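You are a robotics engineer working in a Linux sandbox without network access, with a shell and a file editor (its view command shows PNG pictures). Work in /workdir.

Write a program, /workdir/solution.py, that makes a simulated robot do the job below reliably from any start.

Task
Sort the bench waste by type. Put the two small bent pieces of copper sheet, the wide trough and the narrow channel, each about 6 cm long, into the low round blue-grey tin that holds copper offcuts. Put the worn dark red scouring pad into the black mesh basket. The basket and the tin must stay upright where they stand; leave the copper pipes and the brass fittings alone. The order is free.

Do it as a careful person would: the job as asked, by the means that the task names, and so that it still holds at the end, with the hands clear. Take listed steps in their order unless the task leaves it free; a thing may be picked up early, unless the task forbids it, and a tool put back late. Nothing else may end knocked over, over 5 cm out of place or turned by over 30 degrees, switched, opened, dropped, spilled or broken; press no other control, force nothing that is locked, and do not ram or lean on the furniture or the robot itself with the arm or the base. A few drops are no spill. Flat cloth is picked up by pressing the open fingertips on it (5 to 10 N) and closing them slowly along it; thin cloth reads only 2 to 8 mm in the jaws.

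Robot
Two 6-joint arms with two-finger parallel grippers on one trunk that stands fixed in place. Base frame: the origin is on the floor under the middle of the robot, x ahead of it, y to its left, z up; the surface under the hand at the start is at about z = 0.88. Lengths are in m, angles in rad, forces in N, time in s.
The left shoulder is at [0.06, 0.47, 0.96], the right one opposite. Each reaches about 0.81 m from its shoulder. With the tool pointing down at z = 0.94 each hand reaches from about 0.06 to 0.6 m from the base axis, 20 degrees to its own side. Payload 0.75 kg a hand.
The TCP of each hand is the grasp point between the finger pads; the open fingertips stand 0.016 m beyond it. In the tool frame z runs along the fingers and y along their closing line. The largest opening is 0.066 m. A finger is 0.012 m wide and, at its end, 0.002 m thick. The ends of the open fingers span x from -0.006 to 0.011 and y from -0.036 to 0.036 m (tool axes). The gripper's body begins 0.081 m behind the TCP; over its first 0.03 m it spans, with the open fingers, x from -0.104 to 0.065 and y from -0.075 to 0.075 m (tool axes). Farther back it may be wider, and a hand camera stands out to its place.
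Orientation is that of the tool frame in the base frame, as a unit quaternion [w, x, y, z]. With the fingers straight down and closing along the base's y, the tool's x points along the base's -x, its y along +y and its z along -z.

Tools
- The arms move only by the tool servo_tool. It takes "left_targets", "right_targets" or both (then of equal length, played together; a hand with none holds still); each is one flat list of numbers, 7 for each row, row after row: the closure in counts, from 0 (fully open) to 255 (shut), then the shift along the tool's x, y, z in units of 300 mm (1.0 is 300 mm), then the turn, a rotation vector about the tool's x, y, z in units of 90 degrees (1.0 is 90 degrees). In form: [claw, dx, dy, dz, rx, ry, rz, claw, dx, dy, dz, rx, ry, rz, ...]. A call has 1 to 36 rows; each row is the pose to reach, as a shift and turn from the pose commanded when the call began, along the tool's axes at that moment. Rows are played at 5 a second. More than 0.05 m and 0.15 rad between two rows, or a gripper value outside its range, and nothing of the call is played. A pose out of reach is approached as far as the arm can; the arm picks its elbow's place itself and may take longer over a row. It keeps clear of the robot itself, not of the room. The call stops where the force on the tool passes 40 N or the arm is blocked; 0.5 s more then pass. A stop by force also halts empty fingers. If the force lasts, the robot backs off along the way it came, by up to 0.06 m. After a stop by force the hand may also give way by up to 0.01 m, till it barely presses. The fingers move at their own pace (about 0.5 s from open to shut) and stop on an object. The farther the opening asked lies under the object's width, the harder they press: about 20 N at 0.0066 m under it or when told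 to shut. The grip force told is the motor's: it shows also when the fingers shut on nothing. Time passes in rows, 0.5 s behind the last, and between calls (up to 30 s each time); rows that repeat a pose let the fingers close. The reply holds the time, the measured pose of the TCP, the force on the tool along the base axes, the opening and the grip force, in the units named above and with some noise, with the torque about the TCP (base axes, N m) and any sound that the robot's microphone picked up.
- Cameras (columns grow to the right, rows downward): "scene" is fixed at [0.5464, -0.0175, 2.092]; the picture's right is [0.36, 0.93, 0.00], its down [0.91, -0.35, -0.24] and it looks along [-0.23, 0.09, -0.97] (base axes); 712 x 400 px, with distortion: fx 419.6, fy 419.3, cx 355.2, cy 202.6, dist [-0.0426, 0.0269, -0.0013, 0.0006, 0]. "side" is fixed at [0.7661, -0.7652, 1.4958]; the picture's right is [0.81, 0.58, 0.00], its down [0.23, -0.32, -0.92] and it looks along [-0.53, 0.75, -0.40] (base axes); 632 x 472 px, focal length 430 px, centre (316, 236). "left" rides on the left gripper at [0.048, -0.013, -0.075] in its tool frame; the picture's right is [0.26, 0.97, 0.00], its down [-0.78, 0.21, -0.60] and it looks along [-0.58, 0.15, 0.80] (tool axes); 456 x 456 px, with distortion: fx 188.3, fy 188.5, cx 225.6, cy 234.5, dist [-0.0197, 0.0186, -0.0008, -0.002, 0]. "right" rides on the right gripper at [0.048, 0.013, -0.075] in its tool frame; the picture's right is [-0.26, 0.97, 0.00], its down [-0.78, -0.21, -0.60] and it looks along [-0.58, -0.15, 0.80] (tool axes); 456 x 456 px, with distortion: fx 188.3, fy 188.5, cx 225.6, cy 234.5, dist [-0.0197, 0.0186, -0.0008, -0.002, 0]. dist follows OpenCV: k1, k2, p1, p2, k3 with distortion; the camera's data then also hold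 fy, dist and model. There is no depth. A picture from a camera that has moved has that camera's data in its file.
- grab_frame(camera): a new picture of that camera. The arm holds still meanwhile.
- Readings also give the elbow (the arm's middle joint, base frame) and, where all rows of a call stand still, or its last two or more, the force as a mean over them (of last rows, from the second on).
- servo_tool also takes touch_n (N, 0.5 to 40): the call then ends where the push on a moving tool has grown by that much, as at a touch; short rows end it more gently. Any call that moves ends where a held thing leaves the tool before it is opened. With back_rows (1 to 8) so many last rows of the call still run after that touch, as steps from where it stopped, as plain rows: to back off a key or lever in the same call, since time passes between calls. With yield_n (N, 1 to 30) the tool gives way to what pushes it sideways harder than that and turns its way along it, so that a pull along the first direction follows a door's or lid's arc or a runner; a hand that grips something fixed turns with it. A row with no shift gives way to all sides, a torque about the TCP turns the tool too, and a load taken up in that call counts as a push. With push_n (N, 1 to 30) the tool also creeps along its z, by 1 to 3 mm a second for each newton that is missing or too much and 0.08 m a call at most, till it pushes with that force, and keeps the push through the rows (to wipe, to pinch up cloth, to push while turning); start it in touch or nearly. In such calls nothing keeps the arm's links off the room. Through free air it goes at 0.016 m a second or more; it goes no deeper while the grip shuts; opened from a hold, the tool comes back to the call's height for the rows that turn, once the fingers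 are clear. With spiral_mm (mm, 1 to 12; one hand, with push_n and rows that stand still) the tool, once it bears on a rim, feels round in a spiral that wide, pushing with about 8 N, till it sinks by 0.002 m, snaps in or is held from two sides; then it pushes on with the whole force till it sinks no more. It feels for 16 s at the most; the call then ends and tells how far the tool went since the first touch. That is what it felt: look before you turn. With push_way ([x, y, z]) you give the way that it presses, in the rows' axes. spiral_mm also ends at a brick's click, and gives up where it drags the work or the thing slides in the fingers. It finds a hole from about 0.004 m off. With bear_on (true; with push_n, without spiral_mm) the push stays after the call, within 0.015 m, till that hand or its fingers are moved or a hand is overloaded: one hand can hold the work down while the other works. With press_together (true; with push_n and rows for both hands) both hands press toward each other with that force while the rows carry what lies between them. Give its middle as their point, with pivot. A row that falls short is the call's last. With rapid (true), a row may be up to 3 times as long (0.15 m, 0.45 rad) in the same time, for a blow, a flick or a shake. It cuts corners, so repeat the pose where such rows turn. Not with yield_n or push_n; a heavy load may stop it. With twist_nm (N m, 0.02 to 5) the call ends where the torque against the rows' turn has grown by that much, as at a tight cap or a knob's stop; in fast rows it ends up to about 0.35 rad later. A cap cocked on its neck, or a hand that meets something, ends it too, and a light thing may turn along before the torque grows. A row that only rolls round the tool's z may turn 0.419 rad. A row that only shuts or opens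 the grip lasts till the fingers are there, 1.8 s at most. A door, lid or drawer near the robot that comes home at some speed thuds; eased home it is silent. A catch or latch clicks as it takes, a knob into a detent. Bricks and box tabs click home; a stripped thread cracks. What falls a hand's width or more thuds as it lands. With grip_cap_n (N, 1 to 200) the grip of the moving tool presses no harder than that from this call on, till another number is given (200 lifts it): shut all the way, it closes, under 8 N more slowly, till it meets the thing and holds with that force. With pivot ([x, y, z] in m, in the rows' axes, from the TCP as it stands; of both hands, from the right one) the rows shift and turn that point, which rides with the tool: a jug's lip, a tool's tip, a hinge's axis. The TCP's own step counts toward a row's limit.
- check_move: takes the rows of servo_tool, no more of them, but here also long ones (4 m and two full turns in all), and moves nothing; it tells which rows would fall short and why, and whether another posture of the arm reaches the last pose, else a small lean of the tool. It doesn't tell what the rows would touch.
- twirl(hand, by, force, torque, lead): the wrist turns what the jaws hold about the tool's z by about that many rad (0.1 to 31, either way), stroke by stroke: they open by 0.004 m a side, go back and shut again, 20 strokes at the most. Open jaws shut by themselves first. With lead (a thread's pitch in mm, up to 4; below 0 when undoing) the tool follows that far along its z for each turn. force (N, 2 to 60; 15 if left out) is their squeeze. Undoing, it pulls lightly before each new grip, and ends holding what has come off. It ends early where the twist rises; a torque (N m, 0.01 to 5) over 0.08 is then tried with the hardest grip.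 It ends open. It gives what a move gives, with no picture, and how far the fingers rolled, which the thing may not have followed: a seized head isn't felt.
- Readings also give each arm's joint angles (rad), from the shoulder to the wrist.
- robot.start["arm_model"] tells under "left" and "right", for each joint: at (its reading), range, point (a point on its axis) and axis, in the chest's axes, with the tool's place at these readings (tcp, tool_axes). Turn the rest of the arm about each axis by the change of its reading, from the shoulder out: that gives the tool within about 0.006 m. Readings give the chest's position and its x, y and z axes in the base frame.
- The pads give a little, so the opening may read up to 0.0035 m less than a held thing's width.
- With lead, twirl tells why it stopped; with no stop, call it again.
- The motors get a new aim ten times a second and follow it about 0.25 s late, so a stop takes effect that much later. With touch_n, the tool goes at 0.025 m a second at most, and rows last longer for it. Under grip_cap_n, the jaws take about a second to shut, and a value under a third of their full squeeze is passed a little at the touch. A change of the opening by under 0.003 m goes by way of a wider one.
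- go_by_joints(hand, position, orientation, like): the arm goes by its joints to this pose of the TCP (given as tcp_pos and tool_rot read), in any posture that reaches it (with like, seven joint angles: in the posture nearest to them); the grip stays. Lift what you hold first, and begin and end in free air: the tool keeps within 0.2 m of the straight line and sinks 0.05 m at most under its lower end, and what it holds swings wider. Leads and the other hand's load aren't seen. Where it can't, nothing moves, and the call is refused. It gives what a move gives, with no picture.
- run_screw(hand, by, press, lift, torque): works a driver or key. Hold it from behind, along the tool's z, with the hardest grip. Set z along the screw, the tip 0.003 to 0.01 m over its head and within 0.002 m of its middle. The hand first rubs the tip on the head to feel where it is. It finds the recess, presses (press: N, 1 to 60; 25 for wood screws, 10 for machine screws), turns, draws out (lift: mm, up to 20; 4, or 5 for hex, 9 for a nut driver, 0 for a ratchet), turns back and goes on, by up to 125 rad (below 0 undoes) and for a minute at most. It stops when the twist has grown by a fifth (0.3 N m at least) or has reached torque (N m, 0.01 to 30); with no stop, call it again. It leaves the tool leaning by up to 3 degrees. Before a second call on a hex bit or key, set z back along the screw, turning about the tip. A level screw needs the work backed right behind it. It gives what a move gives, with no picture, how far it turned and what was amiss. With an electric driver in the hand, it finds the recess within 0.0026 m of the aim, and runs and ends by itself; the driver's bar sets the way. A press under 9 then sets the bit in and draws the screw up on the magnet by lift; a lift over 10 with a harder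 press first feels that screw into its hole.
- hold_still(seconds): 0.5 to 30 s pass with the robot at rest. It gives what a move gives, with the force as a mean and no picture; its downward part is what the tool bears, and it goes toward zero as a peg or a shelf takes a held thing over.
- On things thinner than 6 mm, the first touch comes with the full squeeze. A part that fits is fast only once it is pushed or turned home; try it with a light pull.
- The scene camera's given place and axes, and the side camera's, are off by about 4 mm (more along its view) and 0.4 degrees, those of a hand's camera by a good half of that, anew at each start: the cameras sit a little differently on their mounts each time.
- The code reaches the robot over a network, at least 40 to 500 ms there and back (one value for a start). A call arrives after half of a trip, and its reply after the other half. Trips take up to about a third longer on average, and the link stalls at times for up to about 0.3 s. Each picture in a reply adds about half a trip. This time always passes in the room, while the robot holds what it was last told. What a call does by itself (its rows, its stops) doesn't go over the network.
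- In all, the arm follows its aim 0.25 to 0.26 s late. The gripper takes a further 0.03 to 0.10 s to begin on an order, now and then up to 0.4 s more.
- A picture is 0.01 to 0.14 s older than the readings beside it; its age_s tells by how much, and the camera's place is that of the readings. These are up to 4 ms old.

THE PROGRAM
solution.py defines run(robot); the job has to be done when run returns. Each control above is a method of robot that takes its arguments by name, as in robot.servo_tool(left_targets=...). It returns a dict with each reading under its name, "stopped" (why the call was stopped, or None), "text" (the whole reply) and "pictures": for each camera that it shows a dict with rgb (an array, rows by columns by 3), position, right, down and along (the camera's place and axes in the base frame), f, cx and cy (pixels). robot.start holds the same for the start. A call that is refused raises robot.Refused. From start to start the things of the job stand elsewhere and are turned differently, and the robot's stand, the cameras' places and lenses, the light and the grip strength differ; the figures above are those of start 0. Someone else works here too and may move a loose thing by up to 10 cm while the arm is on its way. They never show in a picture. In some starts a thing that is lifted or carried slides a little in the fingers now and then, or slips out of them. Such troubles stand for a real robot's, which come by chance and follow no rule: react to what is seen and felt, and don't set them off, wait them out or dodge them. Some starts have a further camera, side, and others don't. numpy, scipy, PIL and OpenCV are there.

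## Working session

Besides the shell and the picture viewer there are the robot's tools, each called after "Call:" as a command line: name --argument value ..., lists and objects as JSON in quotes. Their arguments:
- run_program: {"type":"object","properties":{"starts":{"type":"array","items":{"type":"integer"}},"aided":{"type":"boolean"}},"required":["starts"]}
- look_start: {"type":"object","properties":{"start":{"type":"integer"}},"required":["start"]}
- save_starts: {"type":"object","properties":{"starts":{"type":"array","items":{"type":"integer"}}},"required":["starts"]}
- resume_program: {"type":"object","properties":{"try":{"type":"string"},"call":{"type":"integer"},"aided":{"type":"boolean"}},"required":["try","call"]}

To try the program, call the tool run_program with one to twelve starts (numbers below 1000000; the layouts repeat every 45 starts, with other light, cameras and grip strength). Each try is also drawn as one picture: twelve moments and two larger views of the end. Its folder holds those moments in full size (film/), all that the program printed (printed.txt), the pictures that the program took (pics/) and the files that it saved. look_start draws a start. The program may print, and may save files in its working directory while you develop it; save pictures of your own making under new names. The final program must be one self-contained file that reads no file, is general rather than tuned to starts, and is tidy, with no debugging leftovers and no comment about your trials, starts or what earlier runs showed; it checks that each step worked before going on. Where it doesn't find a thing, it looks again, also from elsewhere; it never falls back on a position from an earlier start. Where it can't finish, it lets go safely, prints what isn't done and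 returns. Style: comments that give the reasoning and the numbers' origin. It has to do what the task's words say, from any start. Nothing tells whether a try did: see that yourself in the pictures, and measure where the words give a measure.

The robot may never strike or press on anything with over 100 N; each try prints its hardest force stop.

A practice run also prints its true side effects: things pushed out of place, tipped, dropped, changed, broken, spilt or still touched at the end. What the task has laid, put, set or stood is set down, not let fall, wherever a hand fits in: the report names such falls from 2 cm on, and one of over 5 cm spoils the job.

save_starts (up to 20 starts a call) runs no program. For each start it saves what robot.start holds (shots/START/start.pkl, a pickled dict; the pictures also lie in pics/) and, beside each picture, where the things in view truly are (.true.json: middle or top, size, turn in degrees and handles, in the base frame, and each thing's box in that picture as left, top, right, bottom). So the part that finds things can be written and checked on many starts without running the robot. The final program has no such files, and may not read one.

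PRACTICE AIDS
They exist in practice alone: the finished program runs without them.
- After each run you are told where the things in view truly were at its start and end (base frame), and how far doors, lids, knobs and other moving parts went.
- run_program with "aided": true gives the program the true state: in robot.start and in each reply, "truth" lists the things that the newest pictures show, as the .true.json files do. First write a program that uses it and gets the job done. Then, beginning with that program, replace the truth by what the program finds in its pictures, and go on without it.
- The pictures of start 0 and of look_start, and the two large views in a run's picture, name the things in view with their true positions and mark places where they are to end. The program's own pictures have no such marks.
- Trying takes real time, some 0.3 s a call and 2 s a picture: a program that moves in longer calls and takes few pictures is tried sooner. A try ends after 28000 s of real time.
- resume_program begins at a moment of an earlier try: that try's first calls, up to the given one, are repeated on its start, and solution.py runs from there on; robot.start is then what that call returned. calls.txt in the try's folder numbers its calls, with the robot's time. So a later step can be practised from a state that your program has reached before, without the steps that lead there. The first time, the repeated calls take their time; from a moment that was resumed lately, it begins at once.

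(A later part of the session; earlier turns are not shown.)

Call:
run_program --starts '[56,90,91,93,95,96,97,98,99,100]' --aided true

```text
start 56: the program ran to its end; ended at 140 s after 85 calls; force stops 0; side effects: none; picture: runs/039_start56/film.png
truly, at the start (base frame, m): copper trough middle [0.531, -0.003, 0.884], turned 174.0 degrees; scrap tin middle [0.312, -0.168, 0.903], turned 29.0 degrees; copper channel middle [0.569, -0.082, 0.884], turned 3.0 degrees; scouring pad middle [0.281, -0.042, 0.886]; waste paper basket middle [0.423, 0.212, 1.025], turned 86.0 degrees; wire brush middle [0.26, 0.62, 0.9], turned -88.0 degrees; copper boiler plate middle [0.499, 0.56, 0.883], turned -90.0 degrees; steel parts tray middle [0.54, -0.56, 0.891], turned 0.0 degrees; pipe offcut middle [0.32, -0.182, 0.887], turned 29.0 degrees; pipe offcut middle [0.312, -0.167, 0.887], turned 29.0 degrees; union nut on the bent pipe middle [0.525, -0.264, 0.885], turned -90.0 degrees; pen middle [0.3, -0.78, 0.885], turned -85.0 degrees; index card middle [0.385, -0.765, 0.88], turned -87.0 degrees; pipe offcut middle [0.304, -0.153, 0.887], turned 29.0 degrees; timer dial middle [0.621, 0.586, 0.918], turned to 0.0 degrees (shut 0.0, open 120.0); steel cab side middle [0.497, 0.73, 0.881], turned -90.0 degrees
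truly, at the end (base frame, m): copper trough middle [0.318, -0.172, 0.889], turned 163.0 degrees; scrap tin middle [0.312, -0.168, 0.903], turned 30.0 degrees; copper channel middle [0.314, -0.175, 0.891], turned 31.0 degrees; scouring pad middle [0.389, 0.246, 0.89]; waste paper basket middle [0.423, 0.212, 1.025], turned 86.0 degrees; wire brush middle [0.26, 0.62, 0.9], turned -88.0 degrees; pen middle [0.3, -0.78, 0.885], turned -85.0 degrees; index card middle [0.385, -0.765, 0.88], turned -87.0 degrees; copper boiler plate middle [0.499, 0.56, 0.883], turned -90.0 degrees; pump lever middle [0.584, -0.78, 1.033], turned to -0.0 degrees (shut 0.0, open 30.0); steel parts tray middle [0.54, -0.56, 0.891], turned 0.0 degrees; steel cab side middle [0.497, 0.73, 0.881], turned -90.0 degrees
truly, parts that move: timer dial turns from 0 (shut) to 120 (open) degrees: 0 at the start, 0 to 0 on the way, 0 at the end; pump lever turns from 0 (shut) to 30 (open) degrees: -0 at the start, -0 to -0 on the way, -0 at the end; valve adjuster turns from -180 (shut) to 180 (open) degrees: 0 at the start, 0 to 0 on the way, 0 at the end; valve adjuster turns from -180 (shut) to 180 (open) degrees: 0 at the start, 0 to 0 on the way, 0 at the end; valve adjuster turns from -180 (shut) to 180 (open) degrees: -0 at the start, -0 to -0 on the way, -0 at the end; bath lid turns from 0 (shut) to 105 (open) degrees: -0 at the start, -0 to -0 on the way, -0 at the end; valve spindle slides from 0 (shut) to 2 (open) mm: -0 at the start, -0 to -0 on the way, -0 at the end
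All sorted.

start 90: the program ran to its end; ended at 171 s after 101 calls; force stops 0; side effects: none; picture: runs/039_start90/film.png
truly, at the start (base frame, m): copper trough middle [0.504, -0.043, 0.884], turned 49.0 degrees; scrap tin middle [0.371, -0.274, 0.903], turned 46.0 degrees; copper channel middle [0.572, -0.168, 0.884], turned 166.0 degrees; scouring pad middle [0.332, -0.093, 0.886]; waste paper basket middle [0.42, 0.159, 1.025], turned -6.0 degrees; wire brush middle [0.26, 0.52, 0.9], turned -88.0 degrees; copper boiler plate middle [0.499, 0.46, 0.883], turned -90.0 degrees; pipe offcut middle [0.383, -0.285, 0.887], turned 46.0 degrees; pipe offcut middle [0.371, -0.273, 0.887], turned 46.0 degrees; pipe offcut middle [0.359, -0.262, 0.887], turned 46.0 degrees; union nut on the bent pipe middle [0.525, -0.364, 0.885], turned -90.0 degrees; steel cab side middle [0.497, 0.63, 0.881], turned -90.0 degrees; pressure gauge middle [0.552, -0.317, 0.89], turned -89.0 degrees; bent copper pipe middle [0.56, -0.383, 0.887], turned -90.0 degrees; thick copper pipe middle [0.544, -0.295, 0.887], turned -90.0 degrees; timer dial middle [0.621, 0.486, 0.918], turned to 0.0 degrees (shut 0.0, open 120.0)
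truly, at the end (base frame, m): copper trough middle [0.366, -0.277, 0.891], turned -8.0 degrees; scrap tin middle [0.371, -0.274, 0.903], turned 46.0 degrees; copper channel middle [0.372, -0.272, 0.899], turned 166.0 degrees; scouring pad middle [0.399, 0.205, 0.89]; waste paper basket middle [0.42, 0.159, 1.025], turned -6.0 degrees; wire brush middle [0.26, 0.52, 0.9], turned -88.0 degrees; vice jaw middle [0.214, 0.85, 0.948], slid to 0.0 (shut 0.0, open 0.08); steel cab side middle [0.497, 0.63, 0.881], turned -90.0 degrees; copper boiler plate middle [0.499, 0.46, 0.883], turned -90.0 degrees; vice screw bar middle [0.135, 0.85, 0.926], turned to 0.0 degrees (shut 0.0, open 200.0)
truly, parts that move: timer dial turns from 0 (shut) to 120 (open) degrees: 0 at the start, 0 to 0 on the way, 0 at the end; vice jaw slides from 0 (shut) to 80 (open) mm: 0 at the start, 0 to 0 on the way, 0 at the end; vice screw bar turns from 0 (shut) to 200 (open) degrees: 0 at the start, 0 to 0 on the way, 0 at the end; valve adjuster turns from -180 (shut) to 180 (open) degrees: 0 at the start, 0 to 0 on the way, 0 at the end; valve adjuster turns from -180 (shut) to 180 (open) degrees: -0 at the start, -0 to -0 on the way, -0 at the end; valve adjuster turns from -180 (shut) to 180 (open) degrees: 0 at the start, 0 to 0 on the way, -0 at the end; start button slides from 0 (shut) to 3 (open) mm: -0 at the start, -0 to -0 on the way, -0 at the end; bath lid turns from 0 (shut) to 105 (open) degrees: -0 at the start, -0 to -0 on the way, -0 at the end
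All sorted.

start 91: the program ran to its end; ended at 255 s after 133 calls; force stops 0; side effects: none; picture: runs/039_start91/film.png
truly, at the start (base frame, m): copper trough middle [0.605, -0.065, 0.884], turned -87.0 degrees; scrap tin middle [0.373, -0.335, 0.903], turned -120.0 degrees; copper channel middle [0.532, -0.061, 0.884], turned 103.0 degrees; scouring pad middle [0.293, -0.137, 0.886]; waste paper basket middle [0.418, 0.136, 1.025], turned 89.0 degrees; wire brush middle [0.31, 0.57, 0.9], turned -88.0 degrees; pipe offcut middle [0.373, -0.336, 0.887], turned -120.0 degrees; pipe offcut middle [0.388, -0.344, 0.887], turned -120.0 degrees; pipe offcut middle [0.359, -0.327, 0.887], turned -120.0 degrees; copper boiler plate middle [0.549, 0.51, 0.883], turned -90.0 degrees; union nut on the bent pipe middle [0.575, -0.314, 0.885], turned -90.0 degrees; union nut on the gauge pipe middle [0.533, -0.256, 0.886], turned -89.0 degrees; steel parts tray middle [0.59, -0.61, 0.891], turned 0.0 degrees; steel cab side middle [0.547, 0.68, 0.881], turned -90.0 degrees; pressure gauge middle [0.602, -0.267, 0.89], turned -89.0 degrees; bent copper pipe middle [0.61, -0.333, 0.887], turned -90.0 degrees
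truly, at the end (base frame, m): copper trough middle [0.6, -0.12, 0.884], turned -32.0 degrees; scrap tin middle [0.373, -0.335, 0.903], turned -120.0 degrees; copper channel middle [0.374, -0.338, 0.888], turned 75.0 degrees; scouring pad middle [0.39, 0.171, 0.89]; waste paper basket middle [0.418, 0.136, 1.025], turned 89.0 degrees; wire brush middle [0.31, 0.57, 0.9], turned -88.0 degrees; pipe offcut middle [0.388, -0.344, 0.887], turned -120.0 degrees; vice jaw middle [0.264, 0.9, 0.948], slid to 0.0 (shut 0.0, open 0.08); pipe offcut middle [0.359, -0.327, 0.887], turned -120.0 degrees; pen middle [0.35, -0.83, 0.885], turned -85.0 degrees
truly, parts that move: vice jaw slides from 0 (shut) to 80 (open) mm: 0 at the start, 0 to 0 on the way, 0 at the end; valve adjuster turns from -180 (shut) to 180 (open) degrees: 0 at the start, 0 to 0 on the way, -0 at the end; valve lever turns from 0 (shut) to 60 (open) degrees: -0 at the start, -0 to -0 on the way, -0 at the end; valve adjuster turns from -180 (shut) to 180 (open) degrees: 0 at the start, 0 to 0 on the way, 0 at the end; valve adjuster turns from -180 (shut) to 180 (open) degrees: -0 at the start, -0 to -0 on the way, -0 at the end; pump lever turns from 0 (shut) to 30 (open) degrees: -0 at the start, -0 to -0 on the way, -0 at the end
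Looking again: no channel where it was seen.
Not done: the trough still lies on the bench.

start 93: the program ran to its end; ended at 265 s after 147 calls; force stops 0; side effects: none; picture: runs/039_start93/film.png
truly, at the start (base frame, m): copper trough middle [0.483, -0.042, 0.884], turned 169.0 degrees; scrap tin middle [0.289, -0.224, 0.903], turned 43.0 degrees; copper channel middle [0.485, -0.127, 0.884], turned 64.0 degrees; scouring pad middle [0.256, -0.063, 0.886]; waste paper basket middle [0.36, 0.225, 1.025], turned 131.0 degrees; wire brush middle [0.26, 0.57, 0.9], turned -88.0 degrees; copper boiler plate middle [0.499, 0.51, 0.883], turned -90.0 degrees; pipe offcut middle [0.301, -0.236, 0.887], turned 43.0 degrees; pipe offcut middle [0.289, -0.223, 0.887], turned 43.0 degrees; pipe offcut middle [0.277, -0.211, 0.887], turned 43.0 degrees; steel parts tray middle [0.54, -0.61, 0.891], turned 0.0 degrees; steel cab side middle [0.497, 0.68, 0.881], turned -90.0 degrees; timer dial middle [0.621, 0.536, 0.918], turned to 0.0 degrees (shut 0.0, open 120.0); bent copper pipe middle [0.56, -0.333, 0.887], turned -90.0 degrees; pressure gauge middle [0.552, -0.267, 0.89], turned -89.0 degrees; thick copper pipe middle [0.544, -0.245, 0.887], turned -90.0 degrees
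truly, at the end (base frame, m): copper trough middle [0.298, -0.229, 0.888], turned 169.0 degrees; scrap tin middle [0.289, -0.224, 0.903], turned 43.0 degrees; copper channel middle [0.285, -0.225, 0.892], turned 171.0 degrees; scouring pad middle [0.342, 0.257, 0.89]; waste paper basket middle [0.36, 0.225, 1.025], turned 131.0 degrees; wire brush middle [0.26, 0.57, 0.9], turned -88.0 degrees; copper boiler plate middle [0.499, 0.51, 0.883], turned -90.0 degrees; steel cab side middle [0.497, 0.68, 0.881], turned -90.0 degrees; pen middle [0.3, -0.83, 0.885], turned -85.0 degrees; steel parts tray middle [0.54, -0.61, 0.891], turned 0.0 degrees; index card middle [0.385, -0.815, 0.88], turned -87.0 degrees; pump lever middle [0.584, -0.83, 1.033], turned to -0.0 degrees (shut 0.0, open 30.0)
truly, parts that move: timer dial turns from 0 (shut) to 120 (open) degrees: 0 at the start, 0 to 0 on the way, 0 at the end; vice jaw slides from 0 (shut) to 80 (open) mm: 0 at the start, 0 to 0 on the way, 0 at the end; pump lever turns from 0 (shut) to 30 (open) degrees: -0 at the start, -0 to -0 on the way, -0 at the end; bath lid turns from 0 (shut) to 105 (open) degrees: -0 at the start, -0 to -0 on the way, -0 at the end; valve adjuster turns from -180 (shut) to 180 (open) degrees: 0 at the start, 0 to 0 on the way, 0 at the end; valve adjuster turns from -180 (shut) to 180 (open) degrees: -0 at the start, -0 to -0 on the way, -0 at the end; valve adjuster turns from -180 (shut) to 180 (open) degrees: 0 at the start, 0 to 0 on the way, -0 at the end; start button slides from 0 (shut) to 3 (open) mm: -0 at the start, -0 to -0 on the way, -0 at the end
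Looking again: the pad was not delivered.
Looking again: no channel where it was seen.
All sorted.

start 95: the program ran to its end; ended at 162 s after 92 calls; force stops 0; side effects: none; picture: runs/039_start95/film.png
truly, at the start (base frame, m): copper trough middle [0.584, -0.094, 0.884], turned 175.0 degrees; scrap tin middle [0.365, -0.333, 0.903], turned 24.0 degrees; copper channel middle [0.52, -0.12, 0.884], turned -90.0 degrees; scouring pad middle [0.31, -0.044, 0.886]; waste paper basket middle [0.378, 0.243, 1.025], turned -169.0 degrees; wire brush middle [0.31, 0.57, 0.9], turned -88.0 degrees; pipe offcut middle [0.372, -0.348, 0.887], turned 24.0 degrees; pipe offcut middle [0.365, -0.332, 0.887], turned 24.0 degrees; pipe offcut middle [0.358, -0.317, 0.887], turned 24.0 degrees; copper boiler plate middle [0.549, 0.51, 0.883], turned -90.0 degrees; union nut on the bent pipe middle [0.575, -0.314, 0.885], turned -90.0 degrees; steel parts tray middle [0.59, -0.61, 0.891], turned 0.0 degrees; steel cab side middle [0.547, 0.68, 0.881], turned -90.0 degrees; pressure gauge middle [0.602, -0.267, 0.89], turned -89.0 degrees; bent copper pipe middle [0.61, -0.333, 0.887], turned -90.0 degrees; timer dial middle [0.671, 0.536, 0.918], turned to 0.0 degrees (shut 0.0, open 120.0)
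truly, at the end (base frame, m): copper trough middle [0.373, -0.341, 0.891], turned 163.0 degrees; scrap tin middle [0.365, -0.333, 0.903], turned 24.0 degrees; copper channel middle [0.363, -0.339, 0.895], turned -142.0 degrees; scouring pad middle [0.368, 0.266, 0.89]; waste paper basket middle [0.378, 0.243, 1.025], turned -169.0 degrees; wire brush middle [0.31, 0.57, 0.9], turned -88.0 degrees; pipe offcut middle [0.379, -0.354, 0.887], turned 10.0 degrees; vice jaw middle [0.264, 0.9, 0.948], slid to 0.0 (shut 0.0, open 0.08); pen middle [0.35, -0.83, 0.885], turned -85.0 degrees
truly, parts that move: timer dial turns from 0 (shut) to 120 (open) degrees: 0 at the start, 0 to 0 on the way, 0 at the end; vice jaw slides from 0 (shut) to 80 (open) mm: 0 at the start, 0 to 0 on the way, 0 at the end; valve adjuster turns from -180 (shut) to 180 (open) degrees: 0 at the start, 0 to 0 on the way, 0 at the end; valve adjuster turns from -180 (shut) to 180 (open) degrees: 0 at the start, 0 to 0 on the way, 0 at the end; valve adjuster turns from -180 (shut) to 180 (open) degrees: -0 at the start, -0 to -0 on the way, -0 at the end; valve lever turns from 0 (shut) to 60 (open) degrees: -0 at the start, -0 to -0 on the way, -0 at the end; valve spindle slides from 0 (shut) to 2 (open) mm: -0 at the start, -0 to -0 on the way, -0 at the end
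All sorted.

start 96: the program ran to its end; ended at 187 s after 108 calls; force stops 0; side effects: none; picture: runs/039_start96/film.png
truly, at the start (base frame, m): copper trough middle [0.494, -0.111, 0.884], turned -108.0 degrees; scrap tin middle [0.274, -0.427, 0.903], turned -67.0 degrees; copper channel middle [0.552, -0.231, 0.884], turned 126.0 degrees; scouring pad middle [0.275, -0.164, 0.886]; waste paper basket middle [0.448, 0.175, 1.025], turned -96.0 degrees; wire brush middle [0.26, 0.47, 0.9], turned -88.0 degrees; pipe offcut middle [0.29, -0.421, 0.887], turned -67.0 degrees; pipe offcut middle [0.275, -0.427, 0.887], turned -67.0 degrees; pipe offcut middle [0.259, -0.434, 0.887], turned -67.0 degrees; copper boiler plate middle [0.499, 0.41, 0.883], turned -90.0 degrees; union nut on the gauge pipe middle [0.483, -0.356, 0.886], turned -89.0 degrees; steel cab side middle [0.497, 0.58, 0.881], turned -90.0 degrees; union nut on the bent pipe middle [0.525, -0.414, 0.885], turned -90.0 degrees; pressure gauge middle [0.552, -0.367, 0.89], turned -89.0 degrees; thick copper pipe middle [0.544, -0.345, 0.887], turned -90.0 degrees; bent copper pipe middle [0.56, -0.433, 0.887], turned -90.0 degrees
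truly, at the end (base frame, m): copper trough middle [0.27, -0.426, 0.894], turned -50.0 degrees; scrap tin middle [0.274, -0.427, 0.903], turned -67.0 degrees; copper channel middle [0.47, -0.346, 0.892], turned 180.0 degrees; scouring pad middle [0.405, 0.198, 0.89]; waste paper basket middle [0.448, 0.175, 1.025], turned -96.0 degrees; wire brush middle [0.26, 0.47, 0.9], turned -88.0 degrees; vice jaw middle [0.214, 0.8, 0.948], slid to 0.0 (shut 0.0, open 0.08); vice screw bar middle [0.135, 0.8, 0.926], turned to 0.0 degrees (shut 0.0, open 200.0); steel cab side middle [0.497, 0.58, 0.881], turned -90.0 degrees
truly, parts that move: vice jaw slides from 0 (shut) to 80 (open) mm: 0 at the start, 0 to 0 on the way, 0 at the end; vice screw bar turns from 0 (shut) to 200 (open) degrees: 0 at the start, 0 to 0 on the way, 0 at the end; bath lid turns from 0 (shut) to 105 (open) degrees: -0 at the start, -0 to -0 on the way, -0 at the end; valve adjuster turns from -180 (shut) to 180 (open) degrees: 0 at the start, 0 to 0 on the way, -0 at the end; timer dial turns from 0 (shut) to 120 (open) degrees: 0 at the start, 0 to 0 on the way, 0 at the end; valve adjuster turns from -180 (shut) to 180 (open) degrees: 0 at the start, 0 to 0 on the way, 0 at the end; valve adjuster turns from -180 (shut) to 180 (open) degrees: -0 at the start, -0 to -0 on the way, -0 at the end
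Carrying the channel: stopped in row 8 (right hand): the held thing left the tool; the commanded pose is now the measured one.
Carrying the channel: it has slipped out.
Looking again: the channel was not delivered.
Looking again: no channel where it was seen.
Not done: a copper piece is seen neither in the tin nor on the bench.

start 97: the program ran to its end; ended at 1763 s after 1963 calls; force stops 0; side effects: none; picture: runs/039_start97/film.png
truly, at the start (base frame, m): copper trough middle [0.526, -0.034, 0.884], turned 5.0 degrees; scrap tin middle [0.252, -0.241, 0.903], turned 126.0 degrees; copper channel middle [0.556, -0.131, 0.884], turned 84.0 degrees; scouring pad middle [0.399, -0.067, 0.886]; waste paper basket middle [0.381, 0.228, 1.025], turned 28.0 degrees; wire brush middle [0.26, 0.57, 0.9], turned -88.0 degrees; copper boiler plate middle [0.499, 0.51, 0.883], turned -90.0 degrees; pipe offcut middle [0.238, -0.251, 0.887], turned 126.0 degrees; pipe offcut middle [0.251, -0.241, 0.887], turned 126.0 degrees; pipe offcut middle [0.265, -0.231, 0.887], turned 126.0 degrees; union nut on the bent pipe middle [0.525, -0.314, 0.885], turned -90.0 degrees; steel parts tray middle [0.54, -0.61, 0.891], turned 0.0 degrees; union nut on the gauge pipe middle [0.483, -0.256, 0.886], turned -89.0 degrees; steel cab side middle [0.497, 0.68, 0.881], turned -90.0 degrees; timer dial middle [0.621, 0.536, 0.918], turned to 0.0 degrees (shut 0.0, open 120.0); bent copper pipe middle [0.56, -0.333, 0.887], turned -90.0 degrees
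truly, at the end (base frame, m): copper trough middle [0.398, -0.209, 0.884], turned -176.0 degrees; scrap tin middle [0.248, -0.243, 0.903], turned 127.0 degrees; copper channel middle [0.605, -0.093, 0.886], turned -162.0 degrees; scouring pad middle [0.375, 0.27, 0.89]; waste paper basket middle [0.381, 0.228, 1.025], turned 28.0 degrees; wire brush middle [0.26, 0.57, 0.9], turned -88.0 degrees; copper boiler plate middle [0.499, 0.51, 0.883], turned -90.0 degrees; steel cab side middle [0.497, 0.68, 0.881], turned -90.0 degrees; pen middle [0.3, -0.83, 0.885], turned -85.0 degrees; vice jaw middle [0.214, 0.9, 0.948], slid to 0.0 (shut 0.0, open 0.08); index card middle [0.385, -0.815, 0.88], turned -87.0 degrees; steel parts tray middle [0.54, -0.61, 0.891], turned 0.0 degrees; pump lever middle [0.584, -0.83, 1.033], turned to -0.0 degrees (shut 0.0, open 30.0)
truly, parts that move: timer dial turns from 0 (shut) to 120 (open) degrees: 0 at the start, 0 to 0 on the way, 0 at the end; vice jaw slides from 0 (shut) to 80 (open) mm: 0 at the start, 0 to 0 on the way, 0 at the end; pump lever turns from 0 (shut) to 30 (open) degrees: -0 at the start, -0 to -0 on the way, -0 at the end; bath lid turns from 0 (shut) to 105 (open) degrees: -0 at the start, -0 to -0 on the way, -0 at the end; valve adjuster turns from -180 (shut) to 180 (open) degrees: 0 at the start, 0 to 0 on the way, -0 at the end; start button slides from 0 (shut) to 3 (open) mm: -0 at the start, -0 to -0 on the way, -0 at the end; valve adjuster turns from -180 (shut) to 180 (open) degrees: -0 at the start, -0 to -0 on the way, -0 at the end; valve adjuster turns from -180 (shut) to 180 (open) degrees: 0 at the start, 0 to 0 on the way, 0 at the end
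gh: the tin cannot be made out.
Carrying the trough: the tin cannot be made out.
Looking again: the trough was not delivered.
Carrying the channel: the tin cannot be made out.
Carrying the channel: the tin cannot be made out.
Carrying the channel: the tin cannot be made out.
Carrying the channel: the tin cannot be made out.
Looking again: the channel was not delivered.
Carrying the trough: the tin cannot be made out.
Carrying the trough: the tin cannot be made out.
Carrying the trough: the tin cannot be made out.
Carrying the trough: the tin cannot be made out.
Looking again: the trough was not delivered.
Carrying the trough: stopped in row 3 (right hand): the held thing left the tool; the commanded pose is now the measured one.
Carrying the trough: the tin cannot be made out.
Carrying the trough: the tin cannot be made out.
Carrying the trough: the tin cannot be made out.
Looking again: the trough was not delivered.
Carrying the trough: the tin cannot be made out.
Carrying the trough: the tin cannot be made out.
Carrying the trough: the tin cannot be made out.
Carrying the trough: the tin cannot be made out.
Looking again: the trough was not delivered.
Carrying the trough: the tin cannot be made out.
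Carrying the trough: the tin cannot be made out.
Carrying the trough: the tin cannot be made out.
Carrying the trough: the tin cannot be made out.
Looking again: the trough was not delivered.
Carrying the trough: stopped in row 3 (right hand): the held thing left the tool; the commanded pose is now the measured one.
Carrying the trough: the tin cannot be made out.
Carrying the trough: the tin cannot be made out.
Carrying the trough: the tin cannot be made out.
Looking again: the trough was not delivered.
Carrying the trough: the tin cannot be made out.
Carrying the trough: the tin cannot be made out.
Carrying the trough: the tin cannot be made out.
Carrying the trough: the tin cannot be made out.
Looking again: the trough was not delivered.
Carrying the trough: the tin cannot be made out.
Carrying the trough: the tin cannot be made out.
Carrying the trough: the tin cannot be made out.
Carrying the trough: the tin cannot be made out.
Looking again: the trough was not delivered.
Carrying the trough: the tin cannot be made out.
Carrying the trough: the tin cannot be made out.
Carrying the trough: the tin cannot be made out.
Carrying the trough: the tin cannot be made out.
Looking again: the trough was not delivered.
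Not done: the trough still lies on the bench.

start 98: the program ran to its end; ended at 184 s after 100 calls; force stops 0; side effects: none; picture: runs/039_start98/film.png
truly, at the start (base frame, m): copper trough middle [0.472, -0.089, 0.884], turned 20.0 degrees; scrap tin middle [0.294, -0.379, 0.903], turned -46.0 degrees; copper channel middle [0.471, -0.183, 0.884], turned -160.0 degrees; scouring pad middle [0.346, -0.036, 0.886]; waste paper basket middle [0.365, 0.226, 1.025], turned -174.0 degrees; wire brush middle [0.26, 0.52, 0.9], turned -88.0 degrees; pipe offcut middle [0.283, -0.391, 0.887], turned -46.0 degrees; pipe offcut middle [0.295, -0.379, 0.887], turned -46.0 degrees; pipe offcut middle [0.307, -0.367, 0.887], turned -46.0 degrees; copper boiler plate middle [0.499, 0.46, 0.883], turned -90.0 degrees; union nut on the gauge pipe middle [0.483, -0.306, 0.886], turned -89.0 degrees; union nut on the bent pipe middle [0.525, -0.364, 0.885], turned -90.0 degrees; steel cab side middle [0.497, 0.63, 0.881], turned -90.0 degrees; pressure gauge middle [0.552, -0.317, 0.89], turned -89.0 degrees; bent copper pipe middle [0.56, -0.383, 0.887], turned -90.0 degrees; thick copper pipe middle [0.544, -0.295, 0.887], turned -90.0 degrees
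truly, at the end (base frame, m): copper trough middle [0.294, -0.38, 0.893], turned -12.0 degrees; scrap tin middle [0.294, -0.379, 0.903], turned -45.0 degrees; copper channel middle [0.291, -0.383, 0.896], turned -143.0 degrees; scouring pad middle [0.342, 0.232, 0.89]; waste paper basket middle [0.365, 0.226, 1.025], turned -174.0 degrees; wire brush middle [0.26, 0.52, 0.9], turned -88.0 degrees; vice jaw middle [0.214, 0.85, 0.948], slid to 0.0 (shut 0.0, open 0.08); steel cab side middle [0.497, 0.63, 0.881], turned -90.0 degrees; copper boiler plate middle [0.499, 0.46, 0.883], turned -90.0 degrees; vice screw bar middle [0.135, 0.85, 0.926], turned to 0.0 degrees (shut 0.0, open 200.0); steel parts tray middle [0.54, -0.66, 0.891], turned 0.0 degrees
truly, parts that move: vice jaw slides from 0 (shut) to 80 (open) mm: 0 at the start, 0 to 0 on the way, 0 at the end; vice screw bar turns from 0 (shut) to 200 (open) degrees: 0 at the start, 0 to 0 on the way, 0 at the end; timer dial turns from 0 (shut) to 120 (open) degrees: 0 at the start, 0 to 0 on the way, 0 at the end; start button slides from 0 (shut) to 3 (open) mm: -0 at the start, -0 to -0 on the way, -0 at the end; bath lid turns from 0 (shut) to 105 (open) degrees: -0 at the start, -0 to -0 on the way, -0 at the end; valve adjuster turns from -180 (shut) to 180 (open) degrees: 0 at the start, 0 to 0 on the way, 0 at the end
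Looking again: no channel where it was seen.
All sorted.

start 99: the program ran to its end; ended at 189 s after 107 calls; force stops 0; side effects: none; picture: runs/039_start99/film.png
truly, at the start (base frame, m): copper trough middle [0.535, -0.025, 0.884], turned 72.0 degrees; scrap tin middle [0.327, -0.132, 0.903], turned 106.0 degrees; copper channel middle [0.54, -0.139, 0.884], turned -22.0 degrees; scouring pad middle [0.444, -0.02, 0.886]; waste paper basket middle [0.405, 0.263, 1.025], turned 167.0 degrees; wire brush middle [0.31, 0.57, 0.9], turned -88.0 degrees; copper boiler plate middle [0.549, 0.51, 0.883], turned -90.0 degrees; union nut on the bent pipe middle [0.575, -0.314, 0.885], turned -90.0 degrees; steel parts tray middle [0.59, -0.61, 0.891], turned 0.0 degrees; steel cab side middle [0.547, 0.68, 0.881], turned -90.0 degrees; pipe offcut middle [0.31, -0.137, 0.887], turned 106.0 degrees; pipe offcut middle [0.326, -0.132, 0.887], turned 106.0 degrees; pipe offcut middle [0.343, -0.127, 0.887], turned 106.0 degrees; pressure gauge middle [0.602, -0.267, 0.89], turned -89.0 degrees; bent copper pipe middle [0.61, -0.333, 0.887], turned -90.0 degrees; timer dial middle [0.671, 0.536, 0.918], turned to 0.0 degrees (shut 0.0, open 120.0)
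truly, at the end (base frame, m): copper trough middle [0.332, -0.128, 0.893], turned 119.0 degrees; scrap tin middle [0.327, -0.132, 0.903], turned 106.0 degrees; copper channel middle [0.319, -0.12, 0.899], turned 29.0 degrees; scouring pad middle [0.388, 0.277, 0.89]; waste paper basket middle [0.405, 0.263, 1.025], turned 167.0 degrees; wire brush middle [0.31, 0.57, 0.9], turned -88.0 degrees; pen middle [0.35, -0.83, 0.885], turned -85.0 degrees; copper boiler plate middle [0.549, 0.51, 0.883], turned -90.0 degrees
truly, parts that move: timer dial turns from 0 (shut) to 120 (open) degrees: 0 at the start, 0 to 0 on the way, 0 at the end; vice jaw slides from 0 (shut) to 80 (open) mm: 0 at the start, 0 to 0 on the way, 0 at the end; valve adjuster turns from -180 (shut) to 180 (open) degrees: 0 at the start, 0 to 0 on the way, 0 at the end; valve spindle slides from 0 (shut) to 2 (open) mm: -0 at the start, -0 to -0 on the way, -0 at the end; pump lever turns from 0 (shut) to 30 (open) degrees: -0 at the start, -0 to -0 on the way, -0 at the end; valve adjuster turns from -180 (shut) to 180 (open) degrees: 0 at the start, 0 to 0 on the way, 0 at the end; valve adjuster turns from -180 (shut) to 180 (open) degrees: -0 at the start, -0 to -0 on the way, -0 at the end
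All sorted.

start 100: the program ran to its end; ended at 202 s after 96 calls; force stops 0; side effects: none; picture: runs/039_start100/film.png
truly, at the start (base frame, m): copper trough middle [0.482, 0.053, 0.884], turned -2.0 degrees; scrap tin middle [0.305, -0.219, 0.903], turned 104.0 degrees; copper channel middle [0.509, -0.052, 0.884], turned -111.0 degrees; scouring pad middle [0.365, 0.031, 0.886]; waste paper basket middle [0.39, 0.279, 1.025], turned -107.0 degrees; wire brush middle [0.26, 0.62, 0.9], turned -88.0 degrees; copper boiler plate middle [0.499, 0.56, 0.883], turned -90.0 degrees; pipe offcut middle [0.288, -0.223, 0.887], turned 104.0 degrees; pipe offcut middle [0.304, -0.219, 0.887], turned 104.0 degrees; steel parts tray middle [0.54, -0.56, 0.891], turned 0.0 degrees; pipe offcut middle [0.321, -0.215, 0.887], turned 104.0 degrees; union nut on the bent pipe middle [0.525, -0.264, 0.885], turned -90.0 degrees; pen middle [0.3, -0.78, 0.885], turned -85.0 degrees; index card middle [0.385, -0.765, 0.88], turned -87.0 degrees; timer dial middle [0.621, 0.586, 0.918], turned to 0.0 degrees (shut 0.0, open 120.0); union nut on the gauge pipe middle [0.483, -0.206, 0.886], turned -89.0 degrees
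truly, at the end (base frame, m): copper trough middle [0.302, -0.222, 0.893], turned -12.0 degrees; scrap tin middle [0.305, -0.219, 0.903], turned 104.0 degrees; copper channel middle [0.306, -0.229, 0.895], turned -127.0 degrees; scouring pad middle [0.353, 0.308, 0.89]; waste paper basket middle [0.39, 0.279, 1.025], turned -107.0 degrees; wire brush middle [0.26, 0.62, 0.9], turned -88.0 degrees; pen middle [0.3, -0.78, 0.885], turned -85.0 degrees; copper boiler plate middle [0.499, 0.56, 0.883], turned -90.0 degrees; index card middle [0.385, -0.765, 0.88], turned -87.0 degrees; pump lever middle [0.584, -0.78, 1.033], turned to -0.0 degrees (shut 0.0, open 30.0); steel parts tray middle [0.54, -0.56, 0.891], turned 0.0 degrees; steel cab side middle [0.497, 0.73, 0.881], turned -90.0 degrees
truly, parts that move: timer dial turns from 0 (shut) to 120 (open) degrees: 0 at the start, 0 to 0 on the way, 0 at the end; pump lever turns from 0 (shut) to 30 (open) degrees: -0 at the start, -0 to -0 on the way, -0 at the end; valve adjuster turns from -180 (shut) to 180 (open) degrees: 0 at the start, 0 to 0 on the way, 0 at the end; start button slides from 0 (shut) to 3 (open) mm: -0 at the start, -0 to -0 on the way, -0 at the end; valve adjuster turns from -180 (shut) to 180 (open) degrees: -0 at the start, -0 to -0 on the way, -0 at the end; valve adjuster turns from -180 (shut) to 180 (open) degrees: 0 at the start, 0 to 0 on the way, 0 at the end; valve spindle slides from 0 (shut) to 2 (open) mm: -0 at the start, -0 to -0 on the way, -0 at the end
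All sorted.
```

```bash
cd /workdir; grep -n "tin_below\|find_tin" runs/039_start97/log.txt | head -14 | cut -c1-150; echo; tail -32 runs/039_start91/log.txt | cut -c1-210; cat dev/at.py | head -30
```

```text
6:  5.8   find_tin [[ 0.253 -0.245  0.88 ], 0.920] 
57: 72.5   find_tin [[ 0.253 -0.245  0.88 ], 0.921] 
79:101.0   tin_below [[ 0.246 -0.24   0.88 ], 0.334] 
81:101.0   find_tin [[ 0.512 -0.035  0.88 ], 0.300] 
84:102.4   tin_below [[ 0.246 -0.24   0.88 ], 0.337] 
86:102.4   find_tin [[ 0.515 -0.033  0.88 ], 0.300] 
89:103.8   tin_below [[ 0.246 -0.24   0.88 ], 0.325] 
91:103.8   find_tin [[ 0.51  -0.033  0.88 ], 0.300] 
94:105.2   tin_below [[ 0.246 -0.24   0.88 ], 0.333] 
96:105.2   find_tin [[ 0.542 -0.265  0.88 ], 0.319] 
101:106.5   tin_below [[ 0.246 -0.242  0.88 ], 0.298] 
103:106.5   find_tin [[ 0.515 -0.035  0.88 ], 0.301] 
106:107.9   tin_below [[ 0.246 -0.24   0.88 ], 0.330] 
108:107.9   find_tin [[ 0.517 -0.037  0.88 ], 0.300] 

221.4   plan_grip Touch(right c0.03 tilt22 hd-235 d0.551 gap0.051 q[ 0.59  0.72  1.06  0.39  1.39 -1.67]) 
223.5 r go [ 0.464 -0.106  0.916] err [-2.  0. -1.] dq [ 0.  1.  3.  5.  2. -6.] F [-21. -14.  -4.] g 0.0511 
223.5   pic right call 111 trough [0.6, -0.12, 0.884] tin [0.373, -0.335, 0.903] channel [0.463, -0.109, 0.884] pad [0.39, 0.171, 0.89] basket [0.418, 0.136, 1.025]
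223.5   pieces [channel(0.4630 -0.1120 a125 s0.89), trough(0.4705 -0.0955 a60 s0.21)] 
223.5   plan_grip Touch(right c0.02 tilt22 hd-235 d0.550 gap0.051 q[ 0.59  0.72  1.06  0.39  1.38 -1.67]) 
225.9 r go [ 0.463 -0.109  0.893] err [ 0. -0. -2.] dq [-1.  1.  3. -0. -4. -0.] F [-8. -5.  1.] g 0.0511 
232.9 r land [ 0.461 -0.111  0.877] low 0.870 893.3 887.0 886.9 881.9 879.4 877.3 877.3 877.2 877.3 F [-14.  -9.   3.]
235.2 r jaws [ 0.462 -0.11   0.877] F [-5. -5.  4.] g 0.0153 33.1
237.1 r go [ 0.466 -0.107  0.958] err [-2. -1.  3.] dq [ 2. -9.  2. -5.  4.  4.] F [14. 10. -1.] g 0.0153 
237.1 == put_in_tin
237.1   pic scene call 123 trough [0.6, -0.12, 0.884] tin [0.373, -0.335, 0.903] channel [0.466, -0.107, 0.967] pad [0.39, 0.171, 0.89] basket [0.418, 0.136, 1.025]
237.1   find_basket [[0.415 0.147 0.88 ], 0.653] 
240.3 r go [ 0.377 -0.313  0.968] err [ 1.  2. -2.] dq [ 3.  6. -1.  2. -4.  6.] F [10.  6.  0.] g 0.0153 
240.3   pic right call 125 trough [0.6, -0.12, 0.884] tin [0.373, -0.335, 0.903] channel [0.377, -0.311, 0.969] pad [0.39, 0.171, 0.89] basket [0.418, 0.136, 1.025]
240.3   tin_below [[ 0.377 -0.339  0.88 ], 0.917] 
240.3   in_hand [True, 0.001] 
243.2 r go [ 0.376 -0.338  0.922] err [-1. -3.  0.] dq [ -5.  -4.   4.  -2.   4. -11.] F [2. 1. 7.] g 0.0153 
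245.8 r land [ 0.373 -0.339  0.908] low 0.906 921.6 916.8 912.5 908.5 F [-1. -1.  2.]
247.3 r jaws [ 0.373 -0.339  0.908] F [-2. -2.  3.] g 0.0272 0.0
249.4 r go [ 0.374 -0.339  0.978] err [ 1. -1.  1.] dq [-3.  4. -7.  1.  6. -4.] F [-1.  0. -8.] g 0.0272 
254.6 r go [ 0.282 -0.577  1.223] err [-3.  2.  1.] dq [  1. -11.   6.   2.   3.  10.] F [ 1.  1. -6.] g 0.0302 
254.6 == survey
254.6   pic scene call 133 trough [0.6, -0.12, 0.884] tin [0.373, -0.335, 0.903] channel [0.374, -0.338, 0.888] pad [0.39, 0.171, 0.89] basket [0.418, 0.136, 1.025]
254.6   find_basket [[0.415 0.147 0.88 ], 0.675] 
254.6   find_tin [[ 0.375 -0.33   0.88 ], 0.952] 
254.6   tin_differs True 
254.6   pieces [trough(0.5900 0.4875 a50 s0.37), trough(0.4950 0.4700 a0 s0.33)] 1.1s
254.6   pads [] 
254.6   plan_grip Touch(none) 
254.6   plan_slide Touch(none) 2.7s
254.6 PRINT Not done: the trough still lies on the bench.
254.6 real 371 cpu 43
# at.py cols size run:call ...  -> montage of whole pictures
import sys,glob;sys.path.insert(0,'/workdir/dev')
import cv2
from sel import files;from mont import mont
ims=[];L=[];S=int(sys.argv[2])
for a in sys.argv[3:]:
    r,ns=a.split(':');F=files('/workdir/runs/'+r.replace('s','_start'))
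    for n in ns.split(','):
        im=cv2.imread(F[int(n)]);ims.append(cv2.resize(im,(S,S*im.shape[0]//im.shape[1]),interpolation=cv2.INTER_AREA));L.append(r+':'+n)
mont(ims,'/workdir/view/a.png',int(sys.argv[1]),1,L)
```

```bash
cd /workdir; grep -n "survey\|pieces\|pic scene\|PRINT" runs/039_start91/log.txt | grep -A2 "survey\|PRINT" | cut -c1-170 | grep -v "^--" | sed 's/tin \[[^]]*\]//; s/basket.*//' ; grep -n "pieces" runs/039_start91/log.txt | cut -c1-120; sed -n 76,79p runs/039_start97/log.txt | cut -c1-140
```

```text
3:  5.9 == survey
4:  5.9   pic scene call 3 trough [0.605, -0.065, 0.884]  channel [0.532, -0.061, 0.884] pad [0.293, -0.137, 0.886] 
7:  5.9   pieces [trough(0.5900 0.4875 a50 s0.37), channel(0.6275 -0.2900 a20 s0.37)] 
56: 79.0 == survey
57: 79.0   pic scene call 41 trough [0.605, -0.065, 0.884]  channel [0.532, -0.061, 0.884] pad [0.39, 0.171, 0.89] 
60: 79.0   pieces [trough(0.5900 0.4875 a50 s0.37), channel(0.6275 -0.2900 a20 s0.37)] 
70: 88.3 PRINT Looking again: no channel where it was seen.
72: 94.2 == survey
73: 94.2   pic scene call 45 trough [0.605, -0.065, 0.884]  channel [0.532, -0.061, 0.884] pad [0.39, 0.171, 0.89] 
76: 94.2   pieces [trough(0.5900 0.4875 a50 s0.37), trough(0.4950 0.4700 a0 s0.33)] 
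102:129.4 == survey
103:129.4   pic scene call 63 trough [0.599, -0.078, 0.884]  channel [0.532, -0.061, 0.884] pad [0.39, 0.171, 0.89] 
106:129.4   pieces [trough(0.5900 0.4875 a50 s0.37), trough(0.4950 0.4700 a0 s0.33)] 
132:170.0 == survey
133:170.0   pic scene call 81 trough [0.6, -0.12, 0.884]  channel [0.532, -0.061, 0.884] pad [0.39, 0.171, 0.89] 
136:170.0   pieces [trough(0.5900 0.4875 a50 s0.37), trough(0.4950 0.4700 a0 s0.33)] 
164:211.8 == survey
165:211.8   pic scene call 104 trough [0.6, -0.12, 0.884]  channel [0.463, -0.109, 0.884] pad [0.39, 0.171, 0.89] 
168:211.8   pieces [trough(0.5900 0.4875 a50 s0.37), trough(0.4950 0.4700 a0 s0.33)] 
202:254.6 == survey
203:254.6   pic scene call 133 trough [0.6, -0.12, 0.884]  channel [0.374, -0.338, 0.888] pad [0.39, 0.171, 0.89] 
207:254.6   pieces [trough(0.5900 0.4875 a50 s0.37), trough(0.4950 0.4700 a0 s0.33)] 1.1s
211:254.6 PRINT Not done: the trough still lies on the bench.
7:  5.9   pieces [trough(0.5900 0.4875 a50 s0.37), channel(0.6275 -0.2900 a20 s0.37)] 
60: 79.0   pieces [trough(0.5900 0.4875 a50 s0.37), channel(0.6275 -0.2900 a20 s0.37)] 
69: 88.3   pieces [channel(0.6425 -0.2780 a100 s0.54), channel(0.6290 -0.2930 a40 s0.51)] 
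76: 94.2   pieces [trough(0.5900 0.4875 a50 s0.37), trough(0.4950 0.4700 a0 s0.33)] 
79: 94.2   pieces [trough(0.6125 -0.0675 a160 s0.90), channel(0.5350 -0.0575 a120 s0.79)] 
91:105.7   pieces [trough(0.6020 -0.0660 a155 s0.97), channel(0.6275 -0.0540 a75 s0.17)] 
95:108.8   pieces [trough(0.5990 -0.0645 a155 s0.96), channel(0.6275 -0.0540 a65 s0.20)] 
106:129.4   pieces [trough(0.5900 0.4875 a50 s0.37), trough(0.4950 0.4700 a0 s0.33)] 
109:129.4   pieces [trough(0.6050 -0.0800 a150 s0.87), channel(0.5350 -0.0575 a120 s0.78)] 
121:141.5   pieces [trough(0.5990 -0.0770 a155 s0.95), channel(0.6275 -0.0665 a70 s0.19)] 
125:145.3   pieces [trough(0.5945 -0.0740 a155 s0.93), channel(0.6230 -0.0635 a70 s0.22)] 
136:170.0   pieces [trough(0.5900 0.4875 a50 s0.37), trough(0.4950 0.4700 a0 s0.33)] 
139:170.0   pieces [channel(0.5350 -0.0575 a120 s0.78), trough(0.6075 -0.1200 a50 s0.60)] 
149:181.0   pieces [channel(0.5290 -0.0635 a120 s0.91), channel(0.5110 -0.0635 a55 s0.25)] 
153:185.3   pieces [channel(0.5230 -0.0635 a120 s0.87), trough(0.5110 -0.0740 a50 s0.26)] 
168:211.8   pieces [trough(0.5900 0.4875 a50 s0.37), trough(0.4950 0.4700 a0 s0.33)] 
171:211.8   pieces [channel(0.4675 -0.1075 a130 s0.77), trough(0.6075 -0.1200 a20 s0.59)] 
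180:221.4   pieces [channel(0.4645 -0.1120 a125 s0.91), channel(0.4555 -0.1270 a10 s0.21)] 
184:223.5   pieces [channel(0.4630 -0.1120 a125 s0.89), trough(0.4705 -0.0955 a60 s0.21)] 
207:254.6   pieces [trough(0.5900 0.4875 a50 s0.37), trough(0.4950 0.4700 a0 s0.33)] 1.1s
 98.4 == put_in_tin
101.0 r go [ 0.258 -0.229  0.965] err [ 3.  1. -5.] dq [ -4.  16.   1.   0. -15.   3.] F [10. 10. -0.] g 0.0147 
101.0   pic right call 57 trough [0.526, -0.034, 0.884] tin [0.252, -0.241, 0.903] channel [0.261, -0.234, 0.966] pad [0.375, 0.27, 0.89] ba
101.0   tin_below [[ 0.246 -0.24   0.88 ], 0.334] 
```

```bash
cd /workdir; python3 dev/at.py 2 700 039s91:3,133 039s97:57,3
```

```text
(no output)
```

View /workdir/view/a.png

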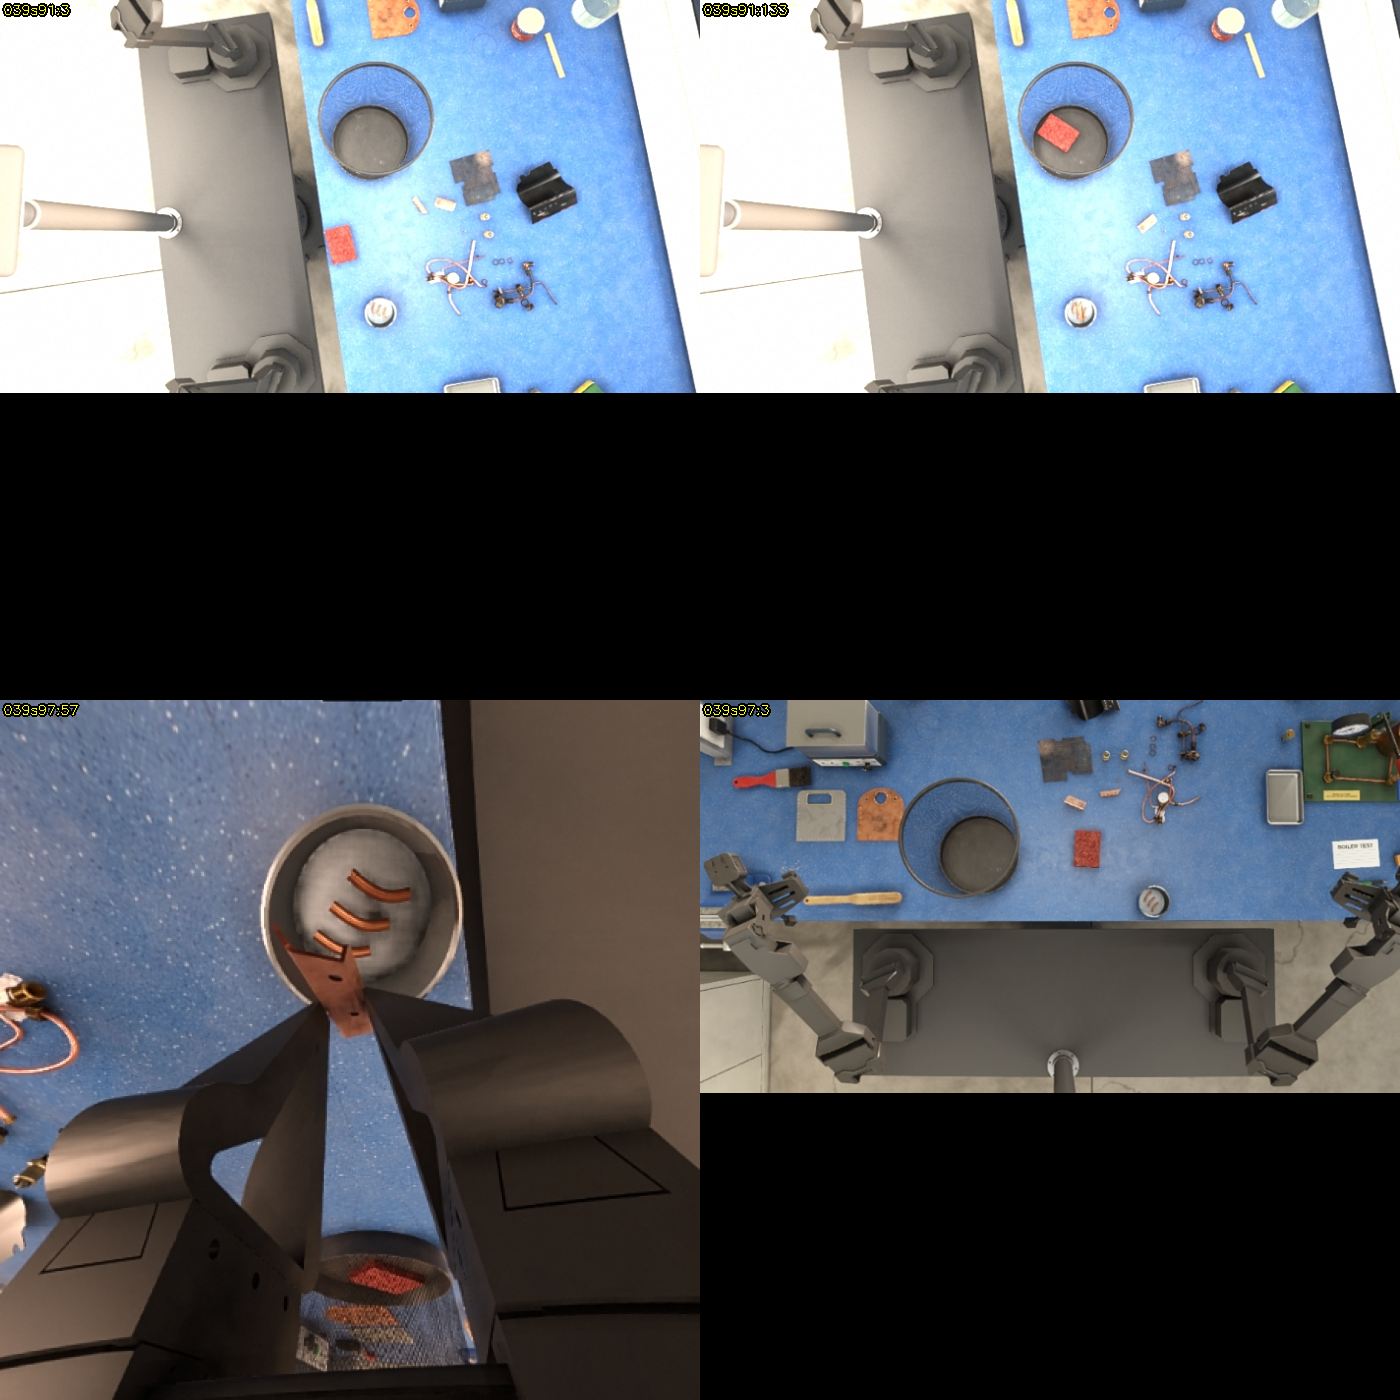

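```bash
cd /workdir; ls shots | wc -l; ls shots | sort -n | tr '\n' ' '; echo; ls dev; grep -n "STOP\|PRINT\|pieces\|pic right\|pic scene" runs/039_start96/log.txt | tail -22 | sed 's/trough \[[^]]*\] tin \[[^]]*\]//; s/pad \[.*//' | cut -c1-130
```

```text
35
0 1 2 3 4 5 6 7 8 9 10 11 12 13 14 15 16 17 18 19 20 21 22 23 24 25 26 27 28 29 30 31 32 33 34 
__pycache__
arm0.py
arm1.py
at.py
bk.py
bk2.py
bk3.py
body.py
build.sh
col.py
crop.py
dv.py
dz.py
ed.py
exp
fin.py
gs.py
ih.py
ih2.py
kin.py
lg.sh
main.py
mc.py
mont.py
nudge.py
ortho.py
padv.py
pg.py
pp2.py
rel.py
sel.py
sets.py
src
t1.py
t2.py
t3.py
t47.py
tab.py
tinchg.py
tinchg2.py
tp.py
tv.py
tv2.py
tv3.py
x_regrip.py
x_slow.py
106:109.0   pic scene call 64  channel [0.47, -0.346, 0.892] 
109:112.6   pic right call 66  channel [0.47, -0.346, 0.892] 
110:112.6   pieces [trough(0.4895 -0.1215 a135 s0.97), channel(0.5165 -0.1170 a60 s0.09)] 
113:114.9   pic right call 68  channel [0.47, -0.346, 0.892] 
114:114.9   pieces [trough(0.4925 -0.1200 a135 s0.95), trough(0.4850 -0.1440 a45 s0.11)] 
120:128.4   pic right call 80  channel [0.47, -0.346, 0.892] 
124:132.1   pic right call 82  channel [0.47, -0.346, 0.892] 
133:144.6   pic scene call 91  channel [0.47, -0.346, 0.892] 
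137:144.6   pieces [channel(0.4675 -0.3425 a170 s0.54), trough(0.4625 -0.3575 a90 s0.11)] 
143:151.2   pic right call 93  channel [0.47, -0.346, 0.892] 
144:151.2   pieces [channel(0.4810 -0.3590 a145 s0.65), channel(0.4795 -0.3770 a20 s0.46)] 
145:151.2 PRINT Looking again: no channel where it was seen.
148:155.9   pic scene call 95  channel [0.47, -0.346, 0.892] 
151:155.9   pieces [channel(0.4400 -0.3550 a50 s0.05), channel(0.4450 -0.3225 a100 s0.03)] 
154:155.9   pieces [channel(0.6050 -0.2975 a60 s0.29), channel(0.5925 -0.3425 a50 s0.27)] 
159:164.2   pieces [trough(0.5100 0.4400 a140 s0.37), channel(0.5100 0.3650 a80 s0.37)] 
164:172.7   pieces [channel(0.5000 0.3875 a70 s0.38), channel(0.4775 0.3775 a70 s0.37)] 
167:176.0   pic right call 104  channel [0.47, -0.346, 0.892] 
169:178.8   pieces [channel(0.4375 -0.3475 a0 s0.48), channel(0.5650 -0.3950 a140 s0.47)] 
172:183.3   pic right call 107  channel [0.47, -0.346, 0.892] 
174:187.3   pieces [channel(0.5725 -0.4050 a140 s0.49), channel(0.4425 -0.3600 a0 s0.44)] 
176:187.3 PRINT Not done: a copper piece is seen neither in the tin nor on the bench.
```

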